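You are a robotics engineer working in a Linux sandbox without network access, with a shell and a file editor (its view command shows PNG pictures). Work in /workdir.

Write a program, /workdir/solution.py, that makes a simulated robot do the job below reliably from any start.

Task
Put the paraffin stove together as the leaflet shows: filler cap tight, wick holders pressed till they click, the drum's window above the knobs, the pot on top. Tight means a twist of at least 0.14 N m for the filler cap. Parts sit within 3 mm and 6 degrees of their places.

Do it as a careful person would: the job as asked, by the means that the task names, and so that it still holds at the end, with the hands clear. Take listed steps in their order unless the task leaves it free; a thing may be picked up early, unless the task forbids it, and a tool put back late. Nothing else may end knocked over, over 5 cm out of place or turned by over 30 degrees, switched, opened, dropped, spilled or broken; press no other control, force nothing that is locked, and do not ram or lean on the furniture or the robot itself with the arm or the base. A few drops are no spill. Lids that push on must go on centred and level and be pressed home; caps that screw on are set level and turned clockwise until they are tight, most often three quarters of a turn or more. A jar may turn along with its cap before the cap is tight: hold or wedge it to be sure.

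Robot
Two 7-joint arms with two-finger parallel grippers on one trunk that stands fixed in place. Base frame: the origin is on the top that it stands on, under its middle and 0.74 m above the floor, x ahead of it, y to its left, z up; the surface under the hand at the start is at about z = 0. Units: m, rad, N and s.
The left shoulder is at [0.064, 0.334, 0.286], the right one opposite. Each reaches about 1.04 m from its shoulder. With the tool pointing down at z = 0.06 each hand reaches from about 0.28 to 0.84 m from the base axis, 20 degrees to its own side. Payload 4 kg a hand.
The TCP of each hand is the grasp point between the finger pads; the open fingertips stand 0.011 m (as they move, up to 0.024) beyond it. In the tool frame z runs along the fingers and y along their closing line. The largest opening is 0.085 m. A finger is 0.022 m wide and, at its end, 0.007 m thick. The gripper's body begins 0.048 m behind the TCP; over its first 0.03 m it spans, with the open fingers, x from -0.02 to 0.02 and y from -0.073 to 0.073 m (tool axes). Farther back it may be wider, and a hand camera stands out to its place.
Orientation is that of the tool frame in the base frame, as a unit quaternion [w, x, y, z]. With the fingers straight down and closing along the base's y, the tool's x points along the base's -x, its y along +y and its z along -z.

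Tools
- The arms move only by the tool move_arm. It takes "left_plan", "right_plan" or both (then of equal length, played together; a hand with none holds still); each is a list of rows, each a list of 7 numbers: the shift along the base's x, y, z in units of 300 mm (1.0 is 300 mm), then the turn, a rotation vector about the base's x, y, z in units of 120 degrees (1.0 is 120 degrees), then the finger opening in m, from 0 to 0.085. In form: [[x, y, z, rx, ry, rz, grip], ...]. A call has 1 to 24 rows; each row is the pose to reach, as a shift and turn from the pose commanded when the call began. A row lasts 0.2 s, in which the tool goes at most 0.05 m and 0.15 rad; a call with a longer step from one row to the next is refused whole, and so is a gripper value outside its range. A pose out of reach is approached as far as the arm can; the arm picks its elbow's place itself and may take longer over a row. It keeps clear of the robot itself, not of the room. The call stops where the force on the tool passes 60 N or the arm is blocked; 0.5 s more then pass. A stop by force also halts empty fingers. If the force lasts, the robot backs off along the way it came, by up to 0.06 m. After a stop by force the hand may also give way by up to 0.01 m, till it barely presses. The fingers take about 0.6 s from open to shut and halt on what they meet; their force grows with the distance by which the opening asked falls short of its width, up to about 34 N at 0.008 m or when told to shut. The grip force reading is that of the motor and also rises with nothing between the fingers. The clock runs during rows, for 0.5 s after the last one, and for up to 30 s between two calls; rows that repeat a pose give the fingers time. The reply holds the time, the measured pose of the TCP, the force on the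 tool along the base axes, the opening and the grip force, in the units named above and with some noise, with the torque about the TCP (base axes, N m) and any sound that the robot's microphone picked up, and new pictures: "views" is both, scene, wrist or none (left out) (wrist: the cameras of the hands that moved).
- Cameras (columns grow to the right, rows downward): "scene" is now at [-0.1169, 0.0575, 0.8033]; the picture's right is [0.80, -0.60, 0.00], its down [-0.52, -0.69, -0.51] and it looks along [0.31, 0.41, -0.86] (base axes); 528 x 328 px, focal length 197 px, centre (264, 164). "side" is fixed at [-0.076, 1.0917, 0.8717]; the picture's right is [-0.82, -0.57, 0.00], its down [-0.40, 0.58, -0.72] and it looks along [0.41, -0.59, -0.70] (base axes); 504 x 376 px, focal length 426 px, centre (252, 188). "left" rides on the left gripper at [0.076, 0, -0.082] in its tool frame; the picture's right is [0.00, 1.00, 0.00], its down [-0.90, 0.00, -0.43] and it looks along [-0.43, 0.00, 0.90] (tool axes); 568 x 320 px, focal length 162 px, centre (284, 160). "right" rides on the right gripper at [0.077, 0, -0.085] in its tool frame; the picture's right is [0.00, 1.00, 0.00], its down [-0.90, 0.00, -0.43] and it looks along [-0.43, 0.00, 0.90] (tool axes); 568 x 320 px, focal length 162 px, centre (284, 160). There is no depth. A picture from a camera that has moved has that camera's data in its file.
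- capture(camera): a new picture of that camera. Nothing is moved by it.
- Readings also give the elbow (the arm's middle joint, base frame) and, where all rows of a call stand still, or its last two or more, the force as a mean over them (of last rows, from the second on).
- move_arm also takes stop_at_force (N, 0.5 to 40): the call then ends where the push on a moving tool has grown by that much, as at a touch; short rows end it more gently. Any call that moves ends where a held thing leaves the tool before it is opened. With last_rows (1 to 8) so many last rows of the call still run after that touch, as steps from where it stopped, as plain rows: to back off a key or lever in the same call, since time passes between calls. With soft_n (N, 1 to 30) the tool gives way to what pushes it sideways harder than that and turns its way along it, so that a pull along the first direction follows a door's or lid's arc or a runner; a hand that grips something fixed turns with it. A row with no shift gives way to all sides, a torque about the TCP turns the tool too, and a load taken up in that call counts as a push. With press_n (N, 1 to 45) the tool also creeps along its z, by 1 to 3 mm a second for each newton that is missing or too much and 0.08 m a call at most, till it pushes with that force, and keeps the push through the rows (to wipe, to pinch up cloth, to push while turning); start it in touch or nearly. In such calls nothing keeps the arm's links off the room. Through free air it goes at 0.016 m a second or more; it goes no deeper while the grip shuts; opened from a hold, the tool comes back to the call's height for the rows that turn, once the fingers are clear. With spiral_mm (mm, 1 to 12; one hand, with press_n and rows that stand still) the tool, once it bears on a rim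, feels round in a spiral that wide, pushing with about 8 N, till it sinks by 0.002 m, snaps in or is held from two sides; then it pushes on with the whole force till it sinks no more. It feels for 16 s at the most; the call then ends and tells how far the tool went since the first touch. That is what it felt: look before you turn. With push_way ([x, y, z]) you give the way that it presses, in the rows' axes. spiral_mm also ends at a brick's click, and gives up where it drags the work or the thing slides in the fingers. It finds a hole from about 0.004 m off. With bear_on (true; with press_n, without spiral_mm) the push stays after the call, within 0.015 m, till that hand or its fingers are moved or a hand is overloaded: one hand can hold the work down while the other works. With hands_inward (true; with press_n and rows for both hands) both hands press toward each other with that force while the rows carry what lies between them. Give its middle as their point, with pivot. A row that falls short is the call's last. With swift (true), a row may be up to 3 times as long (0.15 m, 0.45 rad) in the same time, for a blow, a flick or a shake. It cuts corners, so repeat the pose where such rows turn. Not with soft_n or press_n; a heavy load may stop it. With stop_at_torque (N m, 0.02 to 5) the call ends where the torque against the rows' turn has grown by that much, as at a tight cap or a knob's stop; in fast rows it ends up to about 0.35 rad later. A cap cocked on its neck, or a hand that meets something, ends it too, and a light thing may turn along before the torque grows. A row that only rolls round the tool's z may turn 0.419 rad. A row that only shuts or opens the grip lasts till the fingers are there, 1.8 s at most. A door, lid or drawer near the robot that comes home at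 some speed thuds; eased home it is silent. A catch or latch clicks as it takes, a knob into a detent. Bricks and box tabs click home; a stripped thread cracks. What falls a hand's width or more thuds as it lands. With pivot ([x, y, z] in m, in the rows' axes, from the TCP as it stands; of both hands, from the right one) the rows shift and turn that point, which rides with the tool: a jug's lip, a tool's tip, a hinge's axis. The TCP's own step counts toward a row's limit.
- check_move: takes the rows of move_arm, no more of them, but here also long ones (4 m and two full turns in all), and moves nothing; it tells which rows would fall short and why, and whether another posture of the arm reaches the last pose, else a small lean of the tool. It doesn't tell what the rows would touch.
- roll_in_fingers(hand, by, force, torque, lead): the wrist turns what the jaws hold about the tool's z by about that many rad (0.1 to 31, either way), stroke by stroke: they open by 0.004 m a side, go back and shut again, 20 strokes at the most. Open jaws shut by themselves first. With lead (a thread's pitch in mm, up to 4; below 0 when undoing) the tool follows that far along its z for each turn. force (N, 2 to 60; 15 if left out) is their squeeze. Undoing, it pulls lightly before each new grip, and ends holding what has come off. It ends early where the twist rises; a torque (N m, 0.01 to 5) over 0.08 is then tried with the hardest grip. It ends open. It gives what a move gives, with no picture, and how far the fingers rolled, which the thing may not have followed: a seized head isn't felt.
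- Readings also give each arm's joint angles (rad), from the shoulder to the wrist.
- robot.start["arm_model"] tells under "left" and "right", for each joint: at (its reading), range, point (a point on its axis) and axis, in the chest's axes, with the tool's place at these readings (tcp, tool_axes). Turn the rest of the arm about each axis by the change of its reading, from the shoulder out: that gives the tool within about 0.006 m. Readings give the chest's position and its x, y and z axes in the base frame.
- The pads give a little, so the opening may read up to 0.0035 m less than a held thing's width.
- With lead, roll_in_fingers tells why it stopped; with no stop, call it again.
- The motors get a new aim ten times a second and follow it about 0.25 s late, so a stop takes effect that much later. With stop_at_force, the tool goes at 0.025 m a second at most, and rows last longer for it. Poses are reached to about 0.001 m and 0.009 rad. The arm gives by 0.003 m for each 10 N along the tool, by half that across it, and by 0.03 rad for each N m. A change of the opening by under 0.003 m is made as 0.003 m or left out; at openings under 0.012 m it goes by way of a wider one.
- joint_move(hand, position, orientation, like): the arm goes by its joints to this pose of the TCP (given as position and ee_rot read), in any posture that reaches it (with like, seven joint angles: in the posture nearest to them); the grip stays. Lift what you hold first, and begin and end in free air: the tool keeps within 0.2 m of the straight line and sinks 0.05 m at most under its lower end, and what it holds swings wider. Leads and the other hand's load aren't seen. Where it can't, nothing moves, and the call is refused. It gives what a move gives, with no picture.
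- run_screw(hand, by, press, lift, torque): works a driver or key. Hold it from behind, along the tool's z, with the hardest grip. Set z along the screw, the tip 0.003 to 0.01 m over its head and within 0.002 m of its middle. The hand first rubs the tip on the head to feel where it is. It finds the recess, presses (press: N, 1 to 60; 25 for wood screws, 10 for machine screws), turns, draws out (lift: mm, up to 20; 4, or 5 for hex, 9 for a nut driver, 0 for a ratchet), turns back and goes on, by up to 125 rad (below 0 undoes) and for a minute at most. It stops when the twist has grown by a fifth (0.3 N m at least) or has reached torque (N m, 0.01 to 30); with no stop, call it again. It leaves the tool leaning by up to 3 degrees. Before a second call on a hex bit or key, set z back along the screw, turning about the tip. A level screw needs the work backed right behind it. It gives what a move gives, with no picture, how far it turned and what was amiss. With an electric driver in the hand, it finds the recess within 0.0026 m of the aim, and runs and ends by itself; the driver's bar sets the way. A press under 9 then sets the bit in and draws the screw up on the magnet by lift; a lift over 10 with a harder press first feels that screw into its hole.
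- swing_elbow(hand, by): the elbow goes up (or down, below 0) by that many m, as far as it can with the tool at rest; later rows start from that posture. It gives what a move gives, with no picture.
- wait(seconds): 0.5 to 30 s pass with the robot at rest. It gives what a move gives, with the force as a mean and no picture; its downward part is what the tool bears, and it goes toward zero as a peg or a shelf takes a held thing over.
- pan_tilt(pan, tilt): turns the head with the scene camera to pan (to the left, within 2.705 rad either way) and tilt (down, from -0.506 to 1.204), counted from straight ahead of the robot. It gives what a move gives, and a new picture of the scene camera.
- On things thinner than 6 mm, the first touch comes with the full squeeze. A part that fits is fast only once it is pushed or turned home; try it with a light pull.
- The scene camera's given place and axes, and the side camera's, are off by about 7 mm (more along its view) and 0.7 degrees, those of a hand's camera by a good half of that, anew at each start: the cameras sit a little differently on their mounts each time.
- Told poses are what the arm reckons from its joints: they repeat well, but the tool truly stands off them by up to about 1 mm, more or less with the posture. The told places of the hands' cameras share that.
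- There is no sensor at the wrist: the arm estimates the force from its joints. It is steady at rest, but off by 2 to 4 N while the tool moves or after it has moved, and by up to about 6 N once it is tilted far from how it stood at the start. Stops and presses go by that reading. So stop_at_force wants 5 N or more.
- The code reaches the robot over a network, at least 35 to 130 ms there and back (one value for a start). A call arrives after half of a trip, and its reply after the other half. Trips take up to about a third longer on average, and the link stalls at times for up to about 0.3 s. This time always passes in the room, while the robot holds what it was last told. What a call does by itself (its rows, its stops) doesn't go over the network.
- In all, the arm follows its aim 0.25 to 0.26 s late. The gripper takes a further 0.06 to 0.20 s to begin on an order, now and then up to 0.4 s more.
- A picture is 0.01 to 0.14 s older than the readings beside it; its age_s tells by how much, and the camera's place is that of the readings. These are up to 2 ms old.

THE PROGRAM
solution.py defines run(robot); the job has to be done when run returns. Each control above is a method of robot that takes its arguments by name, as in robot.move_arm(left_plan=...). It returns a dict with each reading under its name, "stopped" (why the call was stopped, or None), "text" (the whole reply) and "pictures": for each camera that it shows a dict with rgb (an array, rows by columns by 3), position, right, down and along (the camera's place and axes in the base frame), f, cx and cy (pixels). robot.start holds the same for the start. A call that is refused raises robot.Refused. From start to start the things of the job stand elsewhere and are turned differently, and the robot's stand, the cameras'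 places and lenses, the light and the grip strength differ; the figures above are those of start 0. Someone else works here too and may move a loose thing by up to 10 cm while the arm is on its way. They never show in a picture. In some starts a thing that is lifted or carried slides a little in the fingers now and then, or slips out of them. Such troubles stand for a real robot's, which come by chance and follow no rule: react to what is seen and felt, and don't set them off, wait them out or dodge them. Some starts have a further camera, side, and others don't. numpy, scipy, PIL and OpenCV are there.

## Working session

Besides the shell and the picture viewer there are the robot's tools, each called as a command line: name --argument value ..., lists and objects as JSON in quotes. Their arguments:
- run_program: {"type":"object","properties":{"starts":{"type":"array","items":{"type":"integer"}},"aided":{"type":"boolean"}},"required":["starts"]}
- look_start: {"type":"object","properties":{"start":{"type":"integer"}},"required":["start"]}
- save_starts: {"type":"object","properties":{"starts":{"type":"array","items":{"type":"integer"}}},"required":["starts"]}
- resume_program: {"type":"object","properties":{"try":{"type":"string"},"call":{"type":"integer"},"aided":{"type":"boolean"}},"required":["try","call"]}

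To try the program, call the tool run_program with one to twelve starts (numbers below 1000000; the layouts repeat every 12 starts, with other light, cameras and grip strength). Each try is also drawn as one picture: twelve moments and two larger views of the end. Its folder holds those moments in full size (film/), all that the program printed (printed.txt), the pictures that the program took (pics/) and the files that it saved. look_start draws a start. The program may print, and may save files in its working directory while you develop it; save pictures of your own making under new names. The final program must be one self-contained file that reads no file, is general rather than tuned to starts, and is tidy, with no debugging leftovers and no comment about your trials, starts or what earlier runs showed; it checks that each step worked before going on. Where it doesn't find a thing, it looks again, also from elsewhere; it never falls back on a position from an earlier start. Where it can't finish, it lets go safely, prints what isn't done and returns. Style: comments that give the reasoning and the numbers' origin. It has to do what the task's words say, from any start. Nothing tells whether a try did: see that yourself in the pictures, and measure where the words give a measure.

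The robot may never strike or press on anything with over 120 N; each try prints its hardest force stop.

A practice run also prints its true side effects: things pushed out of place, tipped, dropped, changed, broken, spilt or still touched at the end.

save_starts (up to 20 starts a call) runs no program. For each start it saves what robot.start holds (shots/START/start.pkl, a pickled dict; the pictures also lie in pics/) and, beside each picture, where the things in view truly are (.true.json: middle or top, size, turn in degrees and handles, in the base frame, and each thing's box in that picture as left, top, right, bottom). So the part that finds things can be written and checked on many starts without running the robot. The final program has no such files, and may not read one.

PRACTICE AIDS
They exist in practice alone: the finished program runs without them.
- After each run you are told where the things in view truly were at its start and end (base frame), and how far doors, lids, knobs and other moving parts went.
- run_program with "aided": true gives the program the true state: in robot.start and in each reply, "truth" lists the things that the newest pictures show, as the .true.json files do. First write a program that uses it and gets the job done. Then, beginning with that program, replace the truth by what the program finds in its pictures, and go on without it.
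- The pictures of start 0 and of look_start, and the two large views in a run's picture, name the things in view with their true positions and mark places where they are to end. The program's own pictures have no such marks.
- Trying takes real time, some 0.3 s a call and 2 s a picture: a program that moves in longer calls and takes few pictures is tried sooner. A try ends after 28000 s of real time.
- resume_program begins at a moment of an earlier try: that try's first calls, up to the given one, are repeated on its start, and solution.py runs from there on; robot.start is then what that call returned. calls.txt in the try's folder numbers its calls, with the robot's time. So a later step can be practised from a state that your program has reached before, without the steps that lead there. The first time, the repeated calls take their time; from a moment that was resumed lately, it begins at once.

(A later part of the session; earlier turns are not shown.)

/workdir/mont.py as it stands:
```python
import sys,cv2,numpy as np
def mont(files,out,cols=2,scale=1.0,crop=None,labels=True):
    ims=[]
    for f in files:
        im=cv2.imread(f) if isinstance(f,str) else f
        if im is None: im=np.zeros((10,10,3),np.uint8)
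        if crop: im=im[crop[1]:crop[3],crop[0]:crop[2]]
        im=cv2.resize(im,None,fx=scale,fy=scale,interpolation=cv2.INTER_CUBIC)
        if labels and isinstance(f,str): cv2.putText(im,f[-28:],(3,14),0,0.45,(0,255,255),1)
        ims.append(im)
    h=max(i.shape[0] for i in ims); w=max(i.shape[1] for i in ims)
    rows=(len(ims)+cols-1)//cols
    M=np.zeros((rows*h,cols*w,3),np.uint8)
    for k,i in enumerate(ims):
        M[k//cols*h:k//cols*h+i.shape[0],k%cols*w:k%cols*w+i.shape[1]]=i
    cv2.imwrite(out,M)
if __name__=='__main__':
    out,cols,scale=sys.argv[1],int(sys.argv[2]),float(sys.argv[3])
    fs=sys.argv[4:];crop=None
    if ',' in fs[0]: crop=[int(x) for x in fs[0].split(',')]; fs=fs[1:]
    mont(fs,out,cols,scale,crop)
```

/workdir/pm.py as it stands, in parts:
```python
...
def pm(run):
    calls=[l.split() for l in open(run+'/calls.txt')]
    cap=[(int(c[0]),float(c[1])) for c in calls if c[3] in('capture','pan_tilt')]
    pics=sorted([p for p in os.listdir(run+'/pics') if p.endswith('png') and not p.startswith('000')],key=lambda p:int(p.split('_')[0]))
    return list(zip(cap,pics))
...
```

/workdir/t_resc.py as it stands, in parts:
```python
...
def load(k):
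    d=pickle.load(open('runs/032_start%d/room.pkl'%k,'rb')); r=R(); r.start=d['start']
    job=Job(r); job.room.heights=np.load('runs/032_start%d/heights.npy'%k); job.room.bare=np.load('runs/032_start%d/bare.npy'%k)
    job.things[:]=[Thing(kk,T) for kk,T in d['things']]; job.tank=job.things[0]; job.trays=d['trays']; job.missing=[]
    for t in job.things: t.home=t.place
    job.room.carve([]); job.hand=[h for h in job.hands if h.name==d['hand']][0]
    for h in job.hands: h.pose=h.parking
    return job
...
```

```bash
cd /workdir; sed -n 391,770p src/c_job.py; cat src/d_dev.py
```

```text
                stage, free = 0, hand.reaches(part.pose @ grasp)
            elif stage < 2:
                hand.shift(raised(part.pose @ grasp, (HOVER, 0.036)[stage]))
            else:
                free = hand.lower(part.pose @ grasp) < 0.003
            base = part.parent or part      # what is fixed to the tank is measured with it
            before, kept = part.pose, base.pose
            seen = self.track(base, hand.view())
            moved = norm(part.place - before[:3, 3])
            # A measure from three sides is surer than this one, and one from above than one from between the fingers.
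            if seen and moved < (0.01 if part.fallen else 0.004 if stage == 2 else 0):
                base.pose, moved = kept, 0
                if free and stage == 2:
                    return choice
            crowded = self.room.cost(hand, part.pose @ grasp, grip.opening, HOVER) > cost + 12
            if seen and free and not crowded and moved < (0.0025 if stage else 0.005):
                stage += 1
                continue
            if stage:
                hand.rise(before[2, 3] + grasp[2, 3] + HOVER - hand.pose[2, 3])
            if not seen:
                self.seek(base)
            if not (seen and free) and norm(part.place - before[:3, 3]) < 0.004:        # the grasp is to blame
                self.room.failures.append((hand.name, before @ grasp))
            if part.kind == "drum" and (moved > 0.012 or not seen):
                self.find_window(part, yaw_of(part.pose) - np.pi / 2)
            if moved > 0.01 or crowded or not (seen and free):
                choice = None
            stage = 0
        raise Trouble(f"the fingers could not be brought round the {part.kind}")

    def shut_on(self, part):
        """Shuts the fingers, and backs off unless they read the part's width."""
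        hand, grip = self.hand, GRIPS[part.kind]
        hand.grip(0.0)
        # Leaning fingers wedge between the grate's spokes farther out.
        if hand.gap < grip.width / 2 or abs(hand.gap - grip.width) > (0.012 if part.kind == "grate" else 0.004):
            gap = hand.gap
            self.room.failures.append((hand.name, hand.pose))
            hand.grip(grip.opening)
            hand.rise()
            raise Trouble(f"the fingers shut to {gap:.4f} m, which is not the {part.kind}'s width")

    def take(self, part, where, aside=False):
        """Picks a part up, held so that it can be seated; for the drum that needs the window's place.

        A part that has fallen over, or that has to go `aside` as it is in the way, is only set down anew.
        """
        def planner():
            seat = self.seat(part.kind, where)
            if not (part.fallen or aside):
                return *self.plan(part, seat), None
            if part.fallen and part.kind == "pot":      # lifted by its neck, it swings nearly upright by itself
                return *self.plan(part, part.pose), self.berth(part)
            refuge = self.refuge(part, seat)
            return *self.plan(part, refuge), refuge

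        if part.kind == "drum" and part.grounded:
            self.use(planner()[1])
            away = self.hand.shoulder - part.place
            self.find_window(part, np.arctan2(away[1], away[0]))
        try:
            _, hand, grasp, refuge = self.approach(part, planner)
        except Blocked:
            if not aside:
                self.make_room(part, where)
            raise
        self.shut_on(part)
        if part.grounded and not part.fallen:
            part.home = part.place
        part.attach(hand)
        part.local[1, 3] = inv(grasp)[1, 3]     # the fingers have centred it between them
        if part.kind == "grate":                # and set the grate square to themselves
            part.local = inv(GRIPS[part.kind].poses([0])[0, 0])
        hand.held = part
        hand.rise(step=0.025)
        if refuge is not None:
            if part.kind == "pot":
                hand.rise()
                follow_swing(part, self.things, hand.view(), hand.pose @ pose(GRIPS["pot"].lead * UP))
            self.put_back(refuge)
            raise Trouble(f"the {part.kind} {'was in the way' if aside else 'had fallen'} and has been set down anew")

    def make_room(self, part, where):
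        """Sets aside the nearest part that a hand can get at, of those within the gripper's span of this one."""
        for other in sorted(self.things, key=lambda other: norm(other.middle - part.middle))[1:]:
            if other.kind in TOPPLERS and other.grounded and norm(other.middle - part.middle) < 0.146:
                with suppress(Blocked):
                    self.take(other, where, aside=True)

    # ------------------------------------------------ seating

    def aim(self, part, where):
        """Carries the held part to just over its seat; returns the tool pose at which it is home.

        Part and tank are measured in one picture, so that the camera's error falls out: first
        well over the stove, then 0.006 m over the entry, till two such measures agree.
        """
        hand, grip = self.hand, GRIPS[part.kind]
        top = max(t.place[2] + t.shape.height for t in riders(self.tank, self.things))
        high = (grip.entry + 0.04 if part.kind == "filler cap" else top + 0.03) - grip.seat
        low = grip.entry + 0.006 - grip.seat
        turns = SPINS[::round(PERIOD.get(part.kind, YAWS[1]) / YAWS[1])]
        turn, height = None, high
        for _ in range(10):
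            goals = self.seat(part.kind, where) @ turns @ inv(part.local)
            if turn is None:
                cost = (self.room.cost(hand, goals, grip.width + 0.012, high)
                        + 0.15 * np.abs(hand.twist(goals) - hand.twist()))
                turn = cost.argmin()
                log("put", round(float(cost.min()), 1), "twist", round(float(hand.twist(goals[turn])), 1), quiet=cost.min() < 6)  #DEV
                if cost.min() > 30:
                    raise Trouble(f"the {part.kind} can't be seated as it is held")
                self.room.go(hand, raised(goals[turn], high))
            elif height == low and hand.lower(raised(goals[turn], low)) > 0.003:
                self.put_back()
                raise Trouble(f"the {part.kind} met something above its seat")
            else:
                hand.shift(raised(goals[turn], height))
            view = hand.view()
            kept = part.local  #DEV
            follow_held(part, self.things, view, hand.pose @ pose(grip.lead * UP))
            log("hold", [round(float(s), 2) for s, _ in DEV["options"]], np.round(1000 * (part.local - kept)[:3, 3], 1), np.round(np.degrees(turn_of(part.local @ inv(kept))), 1), truth_error(part), truth_local(part), quiet=norm(part.local - kept) < 0.04 and norm((part.local - kept)[:3, 3]) < 0.002 and truth_size(part) < 2)  #DEV
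            brass = part.kind in ("wick holder", "filler cap")      # small and shiny, they show fewer edges
            if support([part], self.things, [view]) < (0.3 if brass else 0.45):
                self.put_back()
                raise Trouble(f"the {part.kind} has come askew in the fingers")
            if not self.track(self.tank, view):
                hand.shift(raised(goals[turn], high + 0.08))
                if not self.track(self.tank, hand.view()):
                    raise Trouble("the tank is not where it was")
                turn, height = None, high
                continue
            goal = self.seat(part.kind, where) @ turns[turn] @ inv(part.local)
            change = norm(apply(goal, part.local[:3, 3]) - apply(goals[turn], part.local[:3, 3]))
            if change > 0.004:      # the tank or the part has moved: rise and aim anew
                if height == low:
                    hand.rise(high - low)
                turn, height = (None if change > 0.015 else turn), high
            elif height == high:
                height = low
                if not hand.reaches(goal):
                    self.room.failures.append((hand.name, goal))
                    turn, height = None, high
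            else:
                if norm((goal - hand.pose)[:2, 3]) > 0.0006:
                    hand.shift(raised(goal, low))
                return goal
        raise Trouble(f"the {part.kind} could not be brought over its seat")

    def click_home(self):
        """Presses a held wick holder, harder each time, till it clicks; push fits take up to 30 N."""
        hand = self.hand
        for force in (28, 34, 42):
            hand.move([hand.pose], rest=14, press_n=force, push_way=[0, 0, -1])
            clicked = "snap" in str(hand.reply.get("heard"))
            if clicked:
                break
        hand.move([hand.pose], rest=4, press_n=4, push_way=[0, 0, -1])     # eases off, so that the arm won't spring
        return clicked

    def put(self, part, where, feel):
        """Seats the held part and lets go; with `feel` it feels round for the way in if it meets a rim.

        It is sent 0.008 m past its seat, so that the touch, and not the model, ends the move.
        """
        hand, grip = self.hand, GRIPS[part.kind]
        goal = self.aim(part, where)
        # A holder is in once it is 4 mm down its tube; the rest go all the way by themselves.
        allowed = grip.entry - grip.seat - 0.004 if part.kind == "wick holder" else 0.003
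        left = hand.lower(raised(goal, -0.008)) - 0.008
        if left > allowed:      # the force reading may have stopped it for nothing
            left = hand.lower(raised(goal, -0.008)) - 0.008
        if left > allowed and feel and part.kind != "pot":
            hand.move([hand.pose], press_n=12, push_way=[0, 0, -1], spiral_mm=4)
            left = hand.pose[2, 3] - goal[2, 3]
        log("down", part.kind, "left %.1f" % (1000 * left), "off", np.round(1000 * (hand.pose - goal)[:2, 3], 1), quiet=(0.006 < left < 0.012 if part.kind == "wick holder" else abs(left) < 0.0015))  #DEV
        clicked = part.kind != "wick holder" or left <= allowed and self.click_home()
        if left > allowed or not clicked:
            hand.rise(grip.entry - grip.seat + 0.02)
            raise Trouble(f"the {part.kind} did not go home")
        self.let_go()
        part.pose = upright([*part.place[:2], grip.seat], yaw_of(part.pose))
        part.attach(self.tank)

    def let_go(self):
        """Opens just enough to clear the part, as its neighbours are near, and rises."""
        hand = self.hand
        part, hand.held = hand.held, None
        part.attach(None)
        hand.grip(GRIPS[part.kind].loose)
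        hand.rise()

    def put_back(self, berth=None):
        """Sets the held part down at its berth, or another; if the hand can't get there, where it is.

        It may hang lower than is thought, so it is carried high.
        """
        hand, part, high = self.hand, self.hand.held, 2 * HOVER
        hand.rise()
        berth = self.berth(part) if berth is None else berth
        goals = berth @ SPINS @ inv(part.local)
        cost = self.room.cost(hand, goals, GRIPS[part.kind].opening, high) + slant(goals)
        with suppress(Trouble):
            self.room.go(hand, raised(goals[(cost + 0.15 * np.abs(hand.twist(goals) - hand.twist())).argmin()], high))
        if hand.held:
            hand.lower(raised(hand.pose, -part.lowest - 0.008))
            self.let_go()
            part.pose = upright([*part.place[:2], min(berth[2, 3], TRAY_FLOOR)], yaw_of(part.pose))

    def fault(self, part, where, view):
        """Measures a part on the stove; tells what is amiss unless it is within 3 mm and 3.5 degrees.

        The task allows 6 degrees; the rest is left for the measure's error.  The camera looks aslant,
        so a part that sits too high shows as standing aside.
        """
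        self.track(self.tank, view)
        kept = part.local
        fit(part, self.things, [view], [0.002, 0.002, 0, 0, 0, 0.02 * (part.kind in PERIOD)])
        off = inv(self.seat(part.kind, where)) @ part.pose
        turned = abs(wrap(yaw_of(off), PERIOD[part.kind])) if part.kind in PERIOD else 0
        log("inspect", part.kind, np.round(1000 * off[:2, 3], 1), "turn %.1f" % np.degrees(turned), round(support([part], self.things, [view]), 2), truth_error(part), quiet=norm(off[:2, 3]) < 0.0018 and turned < 0.035 and truth_size(part) < 1.5)  #DEV
        show(view, riders(self.tank, self.things), self.things, "inspect")  #DEV
        if not plausible(part, self.things, [view], 0.35):
            part.local = kept
            return f"the {part.kind} is not seen on its seat"
        if norm(off[:2, 3]) > 0.003 or turned > rad(3.5):
            return f"the {part.kind} sits {1000 * norm(off[:2, 3]):.1f} mm and {np.degrees(turned):.0f} degrees off"
        return None

    def inspect(self, part, where):
        """Checks a seated part, in doubt by a second look; one that is amiss is left to be taken again."""
        if part.kind == "drum":
            kept, known = part.local, self.window_seen
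            self.find_window(part, yaw_of(self.tank.pose) - np.pi / 2)
            if known and not self.window_seen:      # bare wall all round bears out what was seen before
                part.local = kept
        fault = (self.fault(part, where, self.hand.view())
                 and self.fault(part, where, self.look(part.place + part.shape.height * UP, 0.15)))
        if fault and part.kind == "wick holder":    # it has clicked, so it is home and must not be pulled at
            part.local = pose(where + GRIPS[part.kind].seat * UP)
        elif fault:
            part.attach(None)
            raise Trouble(fault)

    def plan_stroke(self, cap):
        """The cost, hand, tool pose in the cap's frame and clockwise turn (30 to 120 degrees) of the best stroke."""
        grasps = GRIPS[cap.kind].poses(LEANS)
        options = []
        for hand in self.hands:
            cost = self.room.cost(hand, cap.pose @ grasps, GRIPS[cap.kind].loose, HOVER)
            for steps in (3, 6, 9, 12):
                worst = np.max([np.roll(cost, k, axis=1) for k in range(steps + 1)], axis=0)
                total = worst + (LEANS[:, None] / rad(15)) ** 2 + 24 / steps + 1.5 * (hand is not self.hand)
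                row, yaw = np.unravel_index(total.argmin(), total.shape)
                options.append((total.min(), hand, grasps[row, yaw], steps * YAWS[1]))
        return min(options, key=lambda option: option[0])

    def stroke(self, cap, grasp, sweep, steps=1, **options):
        """Grips the filler cap, turns it clockwise in so many steps, lets go and turns back.

        Returns whether the turn was stopped, and the most twist that the cap bore at rest.  The
        reading drifts by about 0.1 N m, so the higher of two with open fingers is taken off.
        """
        hand, axis, step = self.hand, cap.pose, sweep / steps
        hand.shift(axis @ grasp)
        idle, readings = hand.torque, []
        self.shut_on(cap)
        for k in range(steps):
            angles = step * (k + eased(step / ROW_TURN))
            stopped = hand.move([axis @ upright(-PITCH * a * UP, -a) @ grasp for a in angles], **options)
            readings.append(hand.torque)
        angle = -yaw_of(hand.pose @ inv(axis @ grasp))
        hand.grip(GRIPS[cap.kind].loose)
        borne = max(readings) - max(idle, hand.torque)
        holding = (idle, readings, hand.torque)  #DEV
        self.screwed += angle
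        cap.local = upright(NECK + (GRIPS[cap.kind].seat - PITCH * min(self.screwed, THREAD)) * UP)
        hand.move([axis @ upright((0, 0, 0), -a) @ grasp for a in angle * (1 - eased(angle / ROW_TURN))])
        log("  turn", round(np.degrees(angle)), round(np.degrees(self.screwed)), bool(stopped), holding, round(borne, 2), truth_yaw(cap), truth_error(self.tank), quiet=not stopped and borne < 0.1)  #DEV
        return stopped, borne

    def tighten(self, cap):
        """Screws the filler cap down till its thread is run in and it is measured to be tight.

        Long strokes end at a rise of the torque, but that reading wanders while the arm moves.
        So the proof is a short twist that is held.  Past about 0.4 N m the pads just slip, which
        spares the thread; as they slip the twist comes and goes, so it is read every 4 degrees.
        The tank is watched after each stroke, in case it turns along.
        """
        cap.local = upright(NECK + cap.local[2, 3] * UP)
        _, hand, grasp, sweep = self.approach(cap, lambda: self.plan_stroke(cap))
        probe, jams, limit = self.screwed > THREAD, 0, max(self.screwed, THREAD) + rad(200)
        while self.screwed < limit and jams < 4:
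            if probe:
                borne = self.stroke(cap, grasp, rad(20), steps=5)[1]
                if borne >= TIGHT and self.screwed > THREAD + rad(10):
                    hand.rise()
                    return
                jams += borne >= TIGHT
                probe = borne >= TIGHT / 2
            else:
                probe = self.stroke(cap, grasp, sweep, stop_at_torque=0.3)[0]
            probe = probe or self.screwed > THREAD - rad(10)
            before = cap.place
            if not self.track(self.tank, hand.view()) or norm(cap.place - before) > 0.004:
                hand.rise()
                raise Trouble("the tank has moved")
        self.room.failures.append((hand.name, hand.pose))       # in another posture the torque may read better
        hand.rise()
        raise Trouble("the filler cap " + ("jams" if jams else "does not get tight"))

    # ------------------------------------------------ the whole

    def handiest(self, kind, where):
        free = [t for t in self.things if t.kind == kind and not t.checked]
        return min(free, key=lambda t: self.plan(t, self.seat(kind, where))[0])

    def mount(self, kind, where):
        """Takes the handiest part of a kind, seats it and checks it; after a trouble it goes on from what is left."""
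        while self.missing:     # only with all parts found is it sure that none is taken for another
            self.missing[0].pose = self.tank.pose
            self.seek(self.missing[0])
        part = self.handiest(kind, where)
        for attempt in range(12):
            try:
                if self.hand.held and (self.hand.held is not part or attempt % 2 == 0):     # a new hold may do better
                    self.put_back()
                if part.parent is None:
                    if attempt and part.grounded:
                        self.seek(part)
                        part = self.handiest(kind, where)       # a fallen one is best left till there is room
                    self.take(part, where)
                if part.parent is self.hand:
                    self.put(part, where, feel=attempt > 0)
                if kind != "filler cap" or not self.screwed:
                    self.inspect(part, where)
                if kind == "filler cap":
                    self.tighten(part)
                part.checked = True
                self.room.failures.clear()
                return
            except Trouble as trouble:
                print(f"Trying again: {trouble}.")
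                show(self.hand.view(), [part], self.things, "trouble"); log("TROUBLE", trouble, truth_error(part))  #DEV
        raise Trouble(f"the {kind} could not be put in place")

    def leave(self):
        """Sets down what is still held, and takes the hands clear."""
        for hand in self.hands:
            try:
                if hand.held:
                    self.put_back()
                self.park(hand)
            except Trouble as trouble:
                print(f"While taking the {hand.name} hand away: {trouble}.")


def run(robot):
    """Does the job, or as much of it as works, and leaves the hands empty and clear."""
    robot = Spy(robot)  #DEV
    job = Job(robot)
    try:
        job.survey()
        for kind, where in STEPS:
            if ONLY and kind not in ONLY: continue  #DEV
            job.mount(kind, where)
        print("The stove is together.")
    except Trouble as trouble:
        done = sum(thing.checked for thing in job.things)
        print(f"Stopped: {trouble}. Not done:", ", ".join(kind for kind, _ in STEPS[done:]))
    job.leave()
    dev_end(job)  #DEV


# ---------------------------------------------------------------- DEV ONLY
import pickle, time, os
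DEV = dict(t=0, truth=[], n=0, ims=[], t0=time.time(), calls=0)
np.set_printoptions(suppress=True, linewidth=200, legacy="1.25")
def log(*a, quiet=False):
    s = "%6.1f c%d " % (DEV["t"], DEV["calls"]) + " ".join(map(str, a))
    open("log.txt", "a").write(("~" if quiet else " ") + s + "\n")
class Spy:
    def __init__(s, r): s.r, s.start, s.Refused = r, r.start, r.Refused
    def __getattr__(s, name):
        def f(**k):
            DEV["calls"] += 1
            rep = getattr(s.r, name)(**k)
            DEV["t"] = rep.get("time", DEV["t"])
            open("replies.txt", "a").write("== c%d %s %s\n%s\n" % (DEV["calls"], name, {a: b for a, b in k.items() if "plan" not in a}, rep["text"]))
            if rep.get("truth"): DEV["truth"] = rep["truth"]
            if rep.get("heard"): log("HEARD", rep["heard"], quiet="press_n" in k and rep["heard"] in ("snap", ["snap"]))
            if name == "check_move" and "in reach" not in rep["text"]: log("CHECK", rep["text"][:300].replace("\n", "; "))
            return rep
        return f
def log_move(h, goal, options):
    r = h.reply; e = 1000 * (h.pose - goal)[:3, 3]
    odd = bool(r["stopped"]) and not options or (not options and norm(e) > 3)
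    log("move", h.name[0], np.round(h.pose[:3, 3], 3), "err", np.round(e, 1), "F", r[h.name + "_contact_force"], "gap", h.gap, "q", np.round(h.joints, 1), "dq %.2f" % np.abs(wrap(h.joints - h.posture(h.pose)[2])).max(), options or "", (r["stopped"] or "")[:150], quiet=not odd)
def truth_error(t):
    c = apply(t.pose, np.array([0.033, -0.0066, 0.039]) if t.kind == "tank" else t.shape.height / 2 * UP)
    L = [x for x in DEV["truth"] if x["name"].endswith(t.kind)]
    if not L: return ""
    x = min(L, key=lambda x: norm(c - x["centre"]))
    DEV["x"] = x
    return "T%s" % np.round(1000 * (c - x["centre"]), 1) + (" yaw %.1f" % np.degrees(wrap(yaw_of(t.pose) - rad(x["yaw"]), PERIOD[t.kind])) if t.kind in PERIOD else "") + (" tilt %s" % x["tilt"] if x["tilt"] else "")
def truth_size(t):
    if not truth_error(t): return 0
    c = apply(t.pose, np.array([0.033, -0.0066, 0.039]) if t.kind == "tank" else t.shape.height / 2 * UP)
    return max(1000 * norm(c - DEV["x"]["centre"]), DEV["x"]["tilt"] / 1.5)
def truth_local(t):
    return "L%s" % np.round(1000 * apply(inv(t.parent.pose), np.array(DEV["x"]["centre"])), 1) if truth_error(t) else ""
def truth_yaw(t):
    return "yaw %s z %s" % (DEV["x"]["yaw"], DEV["x"]["foot_top_z"][0]) if truth_error(t) else ""
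def show(view, group, things, tag):
    DEV["n"] += 1; s = 2
    im = cv2.resize(np.clip(255 * (view.rgb / 255) ** 0.85, 0, 255).astype(np.uint8)[:, :, ::-1], None, fx=s, fy=s, interpolation=cv2.INTER_CUBIC)
    e = Edges(view, group, things, spacing=3)
    if len(e.points):
        o, g = e.match(2.5)
        for u, a, b in zip(e.pixels, o, g):
            cv2.circle(im, tuple(np.round(((u + 0.5) * s - 0.5) * 16).astype(int)), 12, (0, 0, 255) if abs(a) < 0.9 and b > 7 else (255, 0, 255), -1, cv2.LINE_AA, 4)
    os.makedirs("o", exist_ok=True)
    name = "o/%03d_%s" % (DEV["n"], tag.replace(" ", ""))
    cv2.imwrite(name + ".jpg", im); log("pic", name, quiet=True)
    pickle.dump(dict(rgb=view.rgb.astype(np.float16), f=view.f, centre=view.centre, base=view.base, mount=view.hand.mount, open=view.open > 0.5, gap=view.hand.gap,
        things=[(t.kind, t.pose, "hand" if isinstance(t.parent, Hand) else t.parent and "tank", t in group) for t in things], truth=DEV["truth"]), open(name + ".pkl", "wb"))
def show_map(job):
    h = job.room.heights; im = cv2.applyColorMap((h / 0.3 * 255).astype(np.uint8), cv2.COLORMAP_VIRIDIS); im = cv2.resize(im, None, fx=3, fy=3, interpolation=0)
    for t in job.things:
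        for x, y, _, r, _, _ in t.shape.solids:
            p = (apply(t.pose, np.array([x, y, 0])) - job.room.CORNER) / 0.01 * 3; cv2.circle(im, (int(p[1]), int(p[0])), int(r * 300), (0, 0, 255), 1)
    cv2.imwrite("map.png", im[::-1, ::-1])
def dev_end(job):
    log("END real %.0f s, cpu %.0f s" % (time.time() - DEV["t0"], time.process_time()))
```

```bash
cd /workdir; cat pm.py; ls runs/041_start98 | head; cat runs/041_start98/printed.txt; wc -l runs/041_start98/calls.txt; sed -n '255,275p' runs/041_start98/calls.txt | cut -c1-160; ls runs/041_start98/film; ls runs/041_start98/pics | wc -l
```

```text
import sys,os,re
def pm(run):
    calls=[l.split() for l in open(run+'/calls.txt')]
    cap=[(int(c[0]),float(c[1])) for c in calls if c[3] in('capture','pan_tilt')]
    pics=sorted([p for p in os.listdir(run+'/pics') if p.endswith('png') and not p.startswith('000')],key=lambda p:int(p.split('_')[0]))
    return list(zip(cap,pics))
if __name__=='__main__':
    a,b=int(sys.argv[2]),int(sys.argv[3])
    print(' '.join(sys.argv[1]+'/pics/'+p for (c,t),p in pm(sys.argv[1]) if a<=c<=b))
calls.txt
film
film.png
pics
printed.txt
solution.py
Trying again: the flame cap slipped out of the fingers.
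Trying again: the fingers shut to 0.0000 m, which is not the flame cap's width.
Trying again: neither hand can get at the flame cap.
Trying again: neither hand can get at the flame cap.
Trying again: neither hand can get at the flame cap.
Trying again: neither hand can get at the flame cap.
Trying again: neither hand can get at the flame cap.
Trying again: neither hand can get at the flame cap.
Trying again: neither hand can get at the flame cap.
Trying again: neither hand can get at the flame cap.
Trying again: the fingers shut to 0.0000 m, which is not the flame cap's width.
Trying again: the fingers shut to 0.0000 m, which is not the flame cap's width.
Stopped: the flame cap could not be put in place. Not done: flame cap, drum, grate, pot
1566 runs/041_start98/calls.txt
255 446.1 s capture
256 448.9 s move_arm
257 449.0 s capture
258 450.7 s move_arm
259 452.9 s move_arm
260 457.0 s move_arm
261 458.5 s swing_elbow
262 458.6 s capture
263 459.9 s move_arm
264 459.9 s capture
265 460.1 s check_move
266 463.2 s move_arm
267 464.2 s move_arm
268 464.4 s capture
269 466.1 s move_arm
270 469.1 s move_arm
271 469.1 s capture
272 472.2 s move_arm
273 472.3 s capture
274 484.7 s move_arm
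275 484.7 s capture
00_0s.png
01_73s.png
02_165s.png
03_430s.png
04_783s.png
05_1113s.png
06_1536s.png
07_2130s.png
08_2794s.png
09_3469s.png
10_4076s.png
11_4539s.png
1070
```

```bash
cd /workdir; awk '$2>1113 && $2<1540' runs/041_start98/calls.txt | awk '{print $1}' | sed -n '1p;$p'; python3 - <<'E'
from pm import pm
import json
L=pm('runs/041_start98')
for (c,t),p in L:
    if 1100<t<1540:
        j=json.load(open('runs/041_start98/pics/'+p.replace('.png','.json')))
        print(c,t,p,[round(x,2) for x in j['position']],[round(x,2) for x in j['along']])
E
```

```text
484
626
485 1113.3 539_left.png [0.26, 0.03, 0.3] [-0.0, 0.27, -0.96]
487 1116.4 541_left.png [0.24, 0.02, 0.3] [-0.23, 0.14, -0.96]
490 1131.5 544_left.png [0.48, -0.04, 0.18] [0.07, 0.02, -1.0]
493 1133.9 547_left.png [0.48, -0.04, 0.18] [0.07, 0.02, -1.0]
496 1138.9 550_left.png [0.48, -0.01, 0.18] [0.08, 0.01, -1.0]
499 1153.4 553_left.png [0.36, -0.28, 0.3] [0.04, 0.26, -0.96]
501 1157.0 555_left.png [0.33, -0.29, 0.3] [-0.24, 0.13, -0.96]
504 1169.0 558_left.png [0.47, -0.11, 0.18] [0.08, 0.0, -1.0]
506 1171.3 560_left.png [0.48, -0.14, 0.18] [0.07, 0.04, -1.0]
508 1173.4 563_left.png [0.5, -0.11, 0.19] [-0.1, -0.02, -0.99]
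510 1183.2 565_left.png [0.47, -0.1, 0.18] [0.08, -0.0, -1.0]
512 1185.5 567_left.png [0.48, -0.14, 0.18] [0.07, 0.04, -1.0]
514 1189.5 569_left.png [0.5, -0.11, 0.19] [-0.09, -0.02, -1.0]
517 1202.9 572_left.png [0.35, 0.38, 0.3] [-0.26, 0.09, -0.96]
519 1205.8 574_left.png [0.35, 0.36, 0.3] [-0.23, -0.13, -0.96]
522 1220.5 577_left.png [0.45, 0.03, 0.3] [-0.09, 0.25, -0.96]
524 1223.6 579_left.png [0.44, 0.01, 0.3] [-0.26, 0.05, -0.96]
527 1231.5 582_left.png [0.49, -0.04, 0.19] [0.07, 0.03, -1.0]
529 1235.3 585_left.png [0.49, -0.05, 0.19] [0.07, 0.04, -1.0]
531 1239.2 587_left.png [0.48, -0.02, 0.19] [0.08, 0.01, -1.0]
533 1250.1 589_left.png [0.49, -0.04, 0.19] [0.07, 0.02, -1.0]
535 1253.8 591_left.png [0.49, -0.05, 0.19] [0.07, 0.04, -1.0]
537 1257.8 593_left.png [0.48, -0.03, 0.19] [0.08, 0.02, -1.0]
539 1268.6 595_left.png [0.48, 0.03, 0.19] [0.08, 0.02, -1.0]
541 1271.4 597_left.png [0.48, 0.03, 0.19] [0.07, 0.01, -1.0]
543 1274.2 599_left.png [0.48, 0.03, 0.19] [0.08, 0.02, -1.0]
552 1325.8 609_right.png [0.44, 0.05, 0.12] [0.85, -0.17, -0.5]
554 1328.0 611_right.png [0.44, 0.05, 0.1] [0.85, -0.18, -0.5]
556 1331.3 613_right.png [0.44, 0.05, 0.06] [0.85, -0.17, -0.5]
562 1346.8 619_right.png [0.57, 0.02, 0.3] [-0.26, 0.05, -0.96]
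564 1349.8 621_right.png [0.53, -0.02, 0.29] [-0.09, -0.05, -1.0]
566 1366.3 623_right.png [0.37, -0.31, 0.3] [-0.37, 0.22, -0.91]
568 1369.9 625_right.png [0.33, -0.32, 0.3] [-0.2, -0.17, -0.96]
570 1377.0 627_right.png [0.53, -0.2, 0.19] [-0.08, -0.07, -0.99]
572 1378.2 629_right.png [0.53, -0.2, 0.19] [-0.07, -0.06, -1.0]
574 1379.4 632_right.png [0.53, -0.2, 0.19] [-0.07, -0.06, -1.0]
577 1400.7 635_right.png [0.6, -0.51, 0.19] [0.07, 0.04, -1.0]
579 1402.4 637_right.png [0.61, -0.52, 0.18] [0.06, 0.05, -1.0]
582 1406.5 640_right.png [0.62, -0.46, 0.2] [-0.1, 0.02, -1.0]
586 1426.8 644_right.png [0.35, 0.35, 0.3] [-0.21, -0.17, -0.96]
588 1429.7 646_right.png [0.37, 0.34, 0.3] [0.0, -0.26, -0.96]
590 1443.7 648_right.png [0.47, 0.18, 0.3] [-0.26, -0.04, -0.96]
592 1446.8 650_right.png [0.49, 0.16, 0.3] [-0.09, -0.25, -0.96]
597 1460.9 656_right.png [0.55, 0.03, 0.17] [0.07, -0.01, -1.0]
600 1464.2 659_right.png [0.57, 0.02, 0.18] [-0.09, 0.0, -1.0]
602 1465.4 661_right.png [0.57, 0.02, 0.18] [-0.09, -0.0, -1.0]
604 1479.4 663_right.png [0.47, -0.16, 0.3] [-0.26, 0.04, -0.96]
606 1482.5 665_right.png [0.48, -0.18, 0.3] [-0.17, -0.2, -0.96]
612 1495.3 671_right.png [0.58, -0.01, 0.2] [0.33, -0.27, -0.9]
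616 1506.4 675_right.png [0.57, -0.05, 0.29] [-0.09, 0.02, -1.0]
618 1508.2 677_right.png [0.57, -0.06, 0.29] [-0.1, -0.0, -0.99]
620 1522.9 679_right.png [0.37, -0.32, 0.3] [-0.38, 0.22, -0.9]
622 1526.4 681_right.png [0.33, -0.32, 0.3] [-0.2, -0.17, -0.96]
625 1537.0 685_right.png [0.59, -0.52, 0.18] [0.07, 0.02, -1.0]
```

```bash
cd /workdir; python3 mont.py /tmp/m.png 3 0.8 runs/041_start98/film/03_430s.png runs/041_start98/film/05_1113s.png runs/041_start98/film/06_1536s.png
```

```text
(no output)
```

View /tmp/m.png

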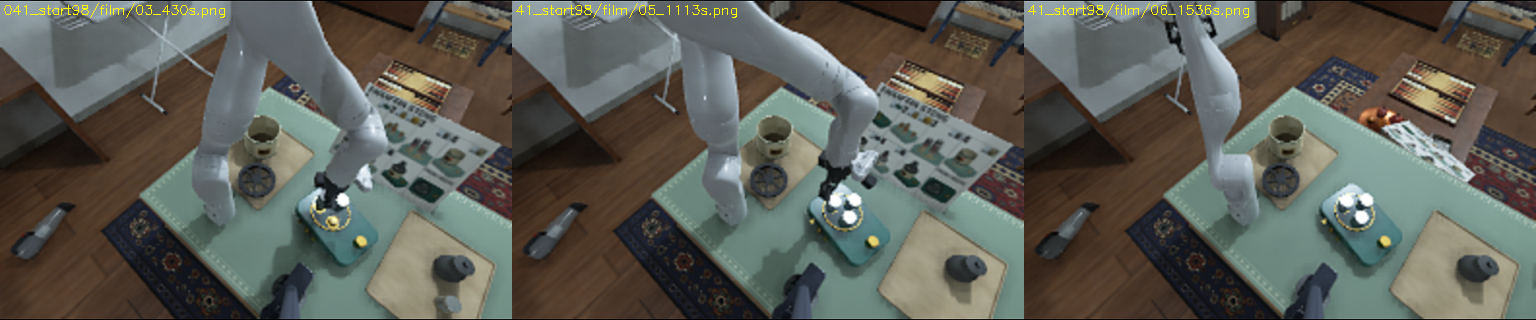

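```bash
cd /workdir; R=runs/041_start98/pics; python3 mont.py /tmp/m.png 3 0.9 $R/595_left.png $R/609_right.png $R/611_right.png $R/613_right.png $R/619_right.png $R/621_right.png $R/650_right.png $R/656_right.png $R/675_right.png
```

```text
(no output)
```

View /tmp/m.png

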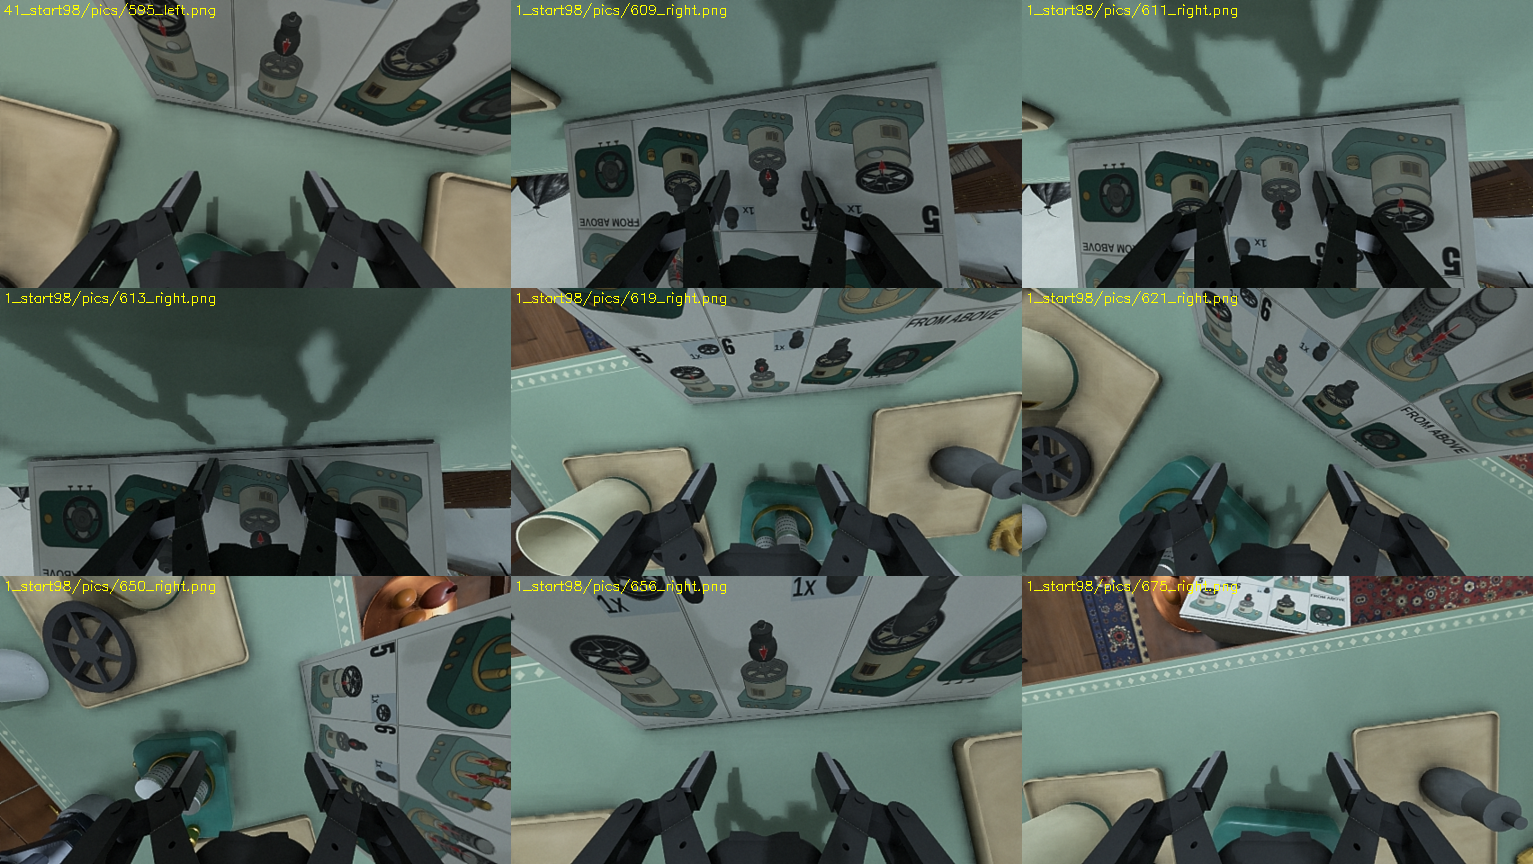

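```bash
cd /workdir; cat ed.py; cat build.sh; cat x_yaw.py; cat lg.sh
```

```text
class F:
    def __init__(s,p): s.p='/workdir/src/'+p; s.t=open(s.p).read()
    def sub(s,old,new,all=False):
        assert s.t.count(old)==1 or all and old in s.t, (s.t.count(old),old)
        s.t=s.t.replace(old,new)
    def between(s,a,b,new):
        assert s.t.count(a)==1,(s.t.count(a),a)
        i=s.t.index(a); j=s.t.index(b,i) if b else len(s.t)
        s.t=s.t[:i]+new+s.t[j:]
    def save(s): open(s.p,'w').write(s.t)
#!/bin/bash
# build.sh dev | final
cd /workdir
if [ "$1" = dev ]; then cat src/a_vision.py src/b_arm.py src/c_job.py src/d_dev.py > solution.py
else cat src/a_vision.py src/b_arm.py src/c_job.py | grep -v '#DEV$' > solution.py; fi
python3 -m py_compile solution.py && wc -l solution.py

ONLY = ("filler cap", "drum", "grate", "pot")
ERRS = [[5, -7], [-5, 12], [25, -6], [-90, 7], [180, 5], [-4.5, 4.5]]
_seat = Job.seat
_put = Job.put
def put(job, part, where, feel):
    if "errs" not in DEV:
        DEV["errs"] = list(ERRS[int(1000 * abs(job.tank.place[1])) % 6])
    if part.kind == "drum" and DEV["errs"]:
        e = DEV["errs"].pop(0)
        log("WRONG BY", e)
        part.local = part.local @ upright((0, 0, 0), rad(e))
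    _put(job, part, where, feel)
Job.put = put
#!/bin/bash
# lg.sh run-number [grep -v pattern]
f=$(ls -d /workdir/runs/*_start$1 | tail -1)/log.txt
grep -v '^~' $f | grep -vE "${2:-XXXX}" | sed -E 's/ +/ /g; s/\[ /[/g; s/ \]/]/g; s/\[-?0\. -?0\. -?0\.\] \[-?0\. -?0\. -?0\.\]/same/' | cut -c1-170
```

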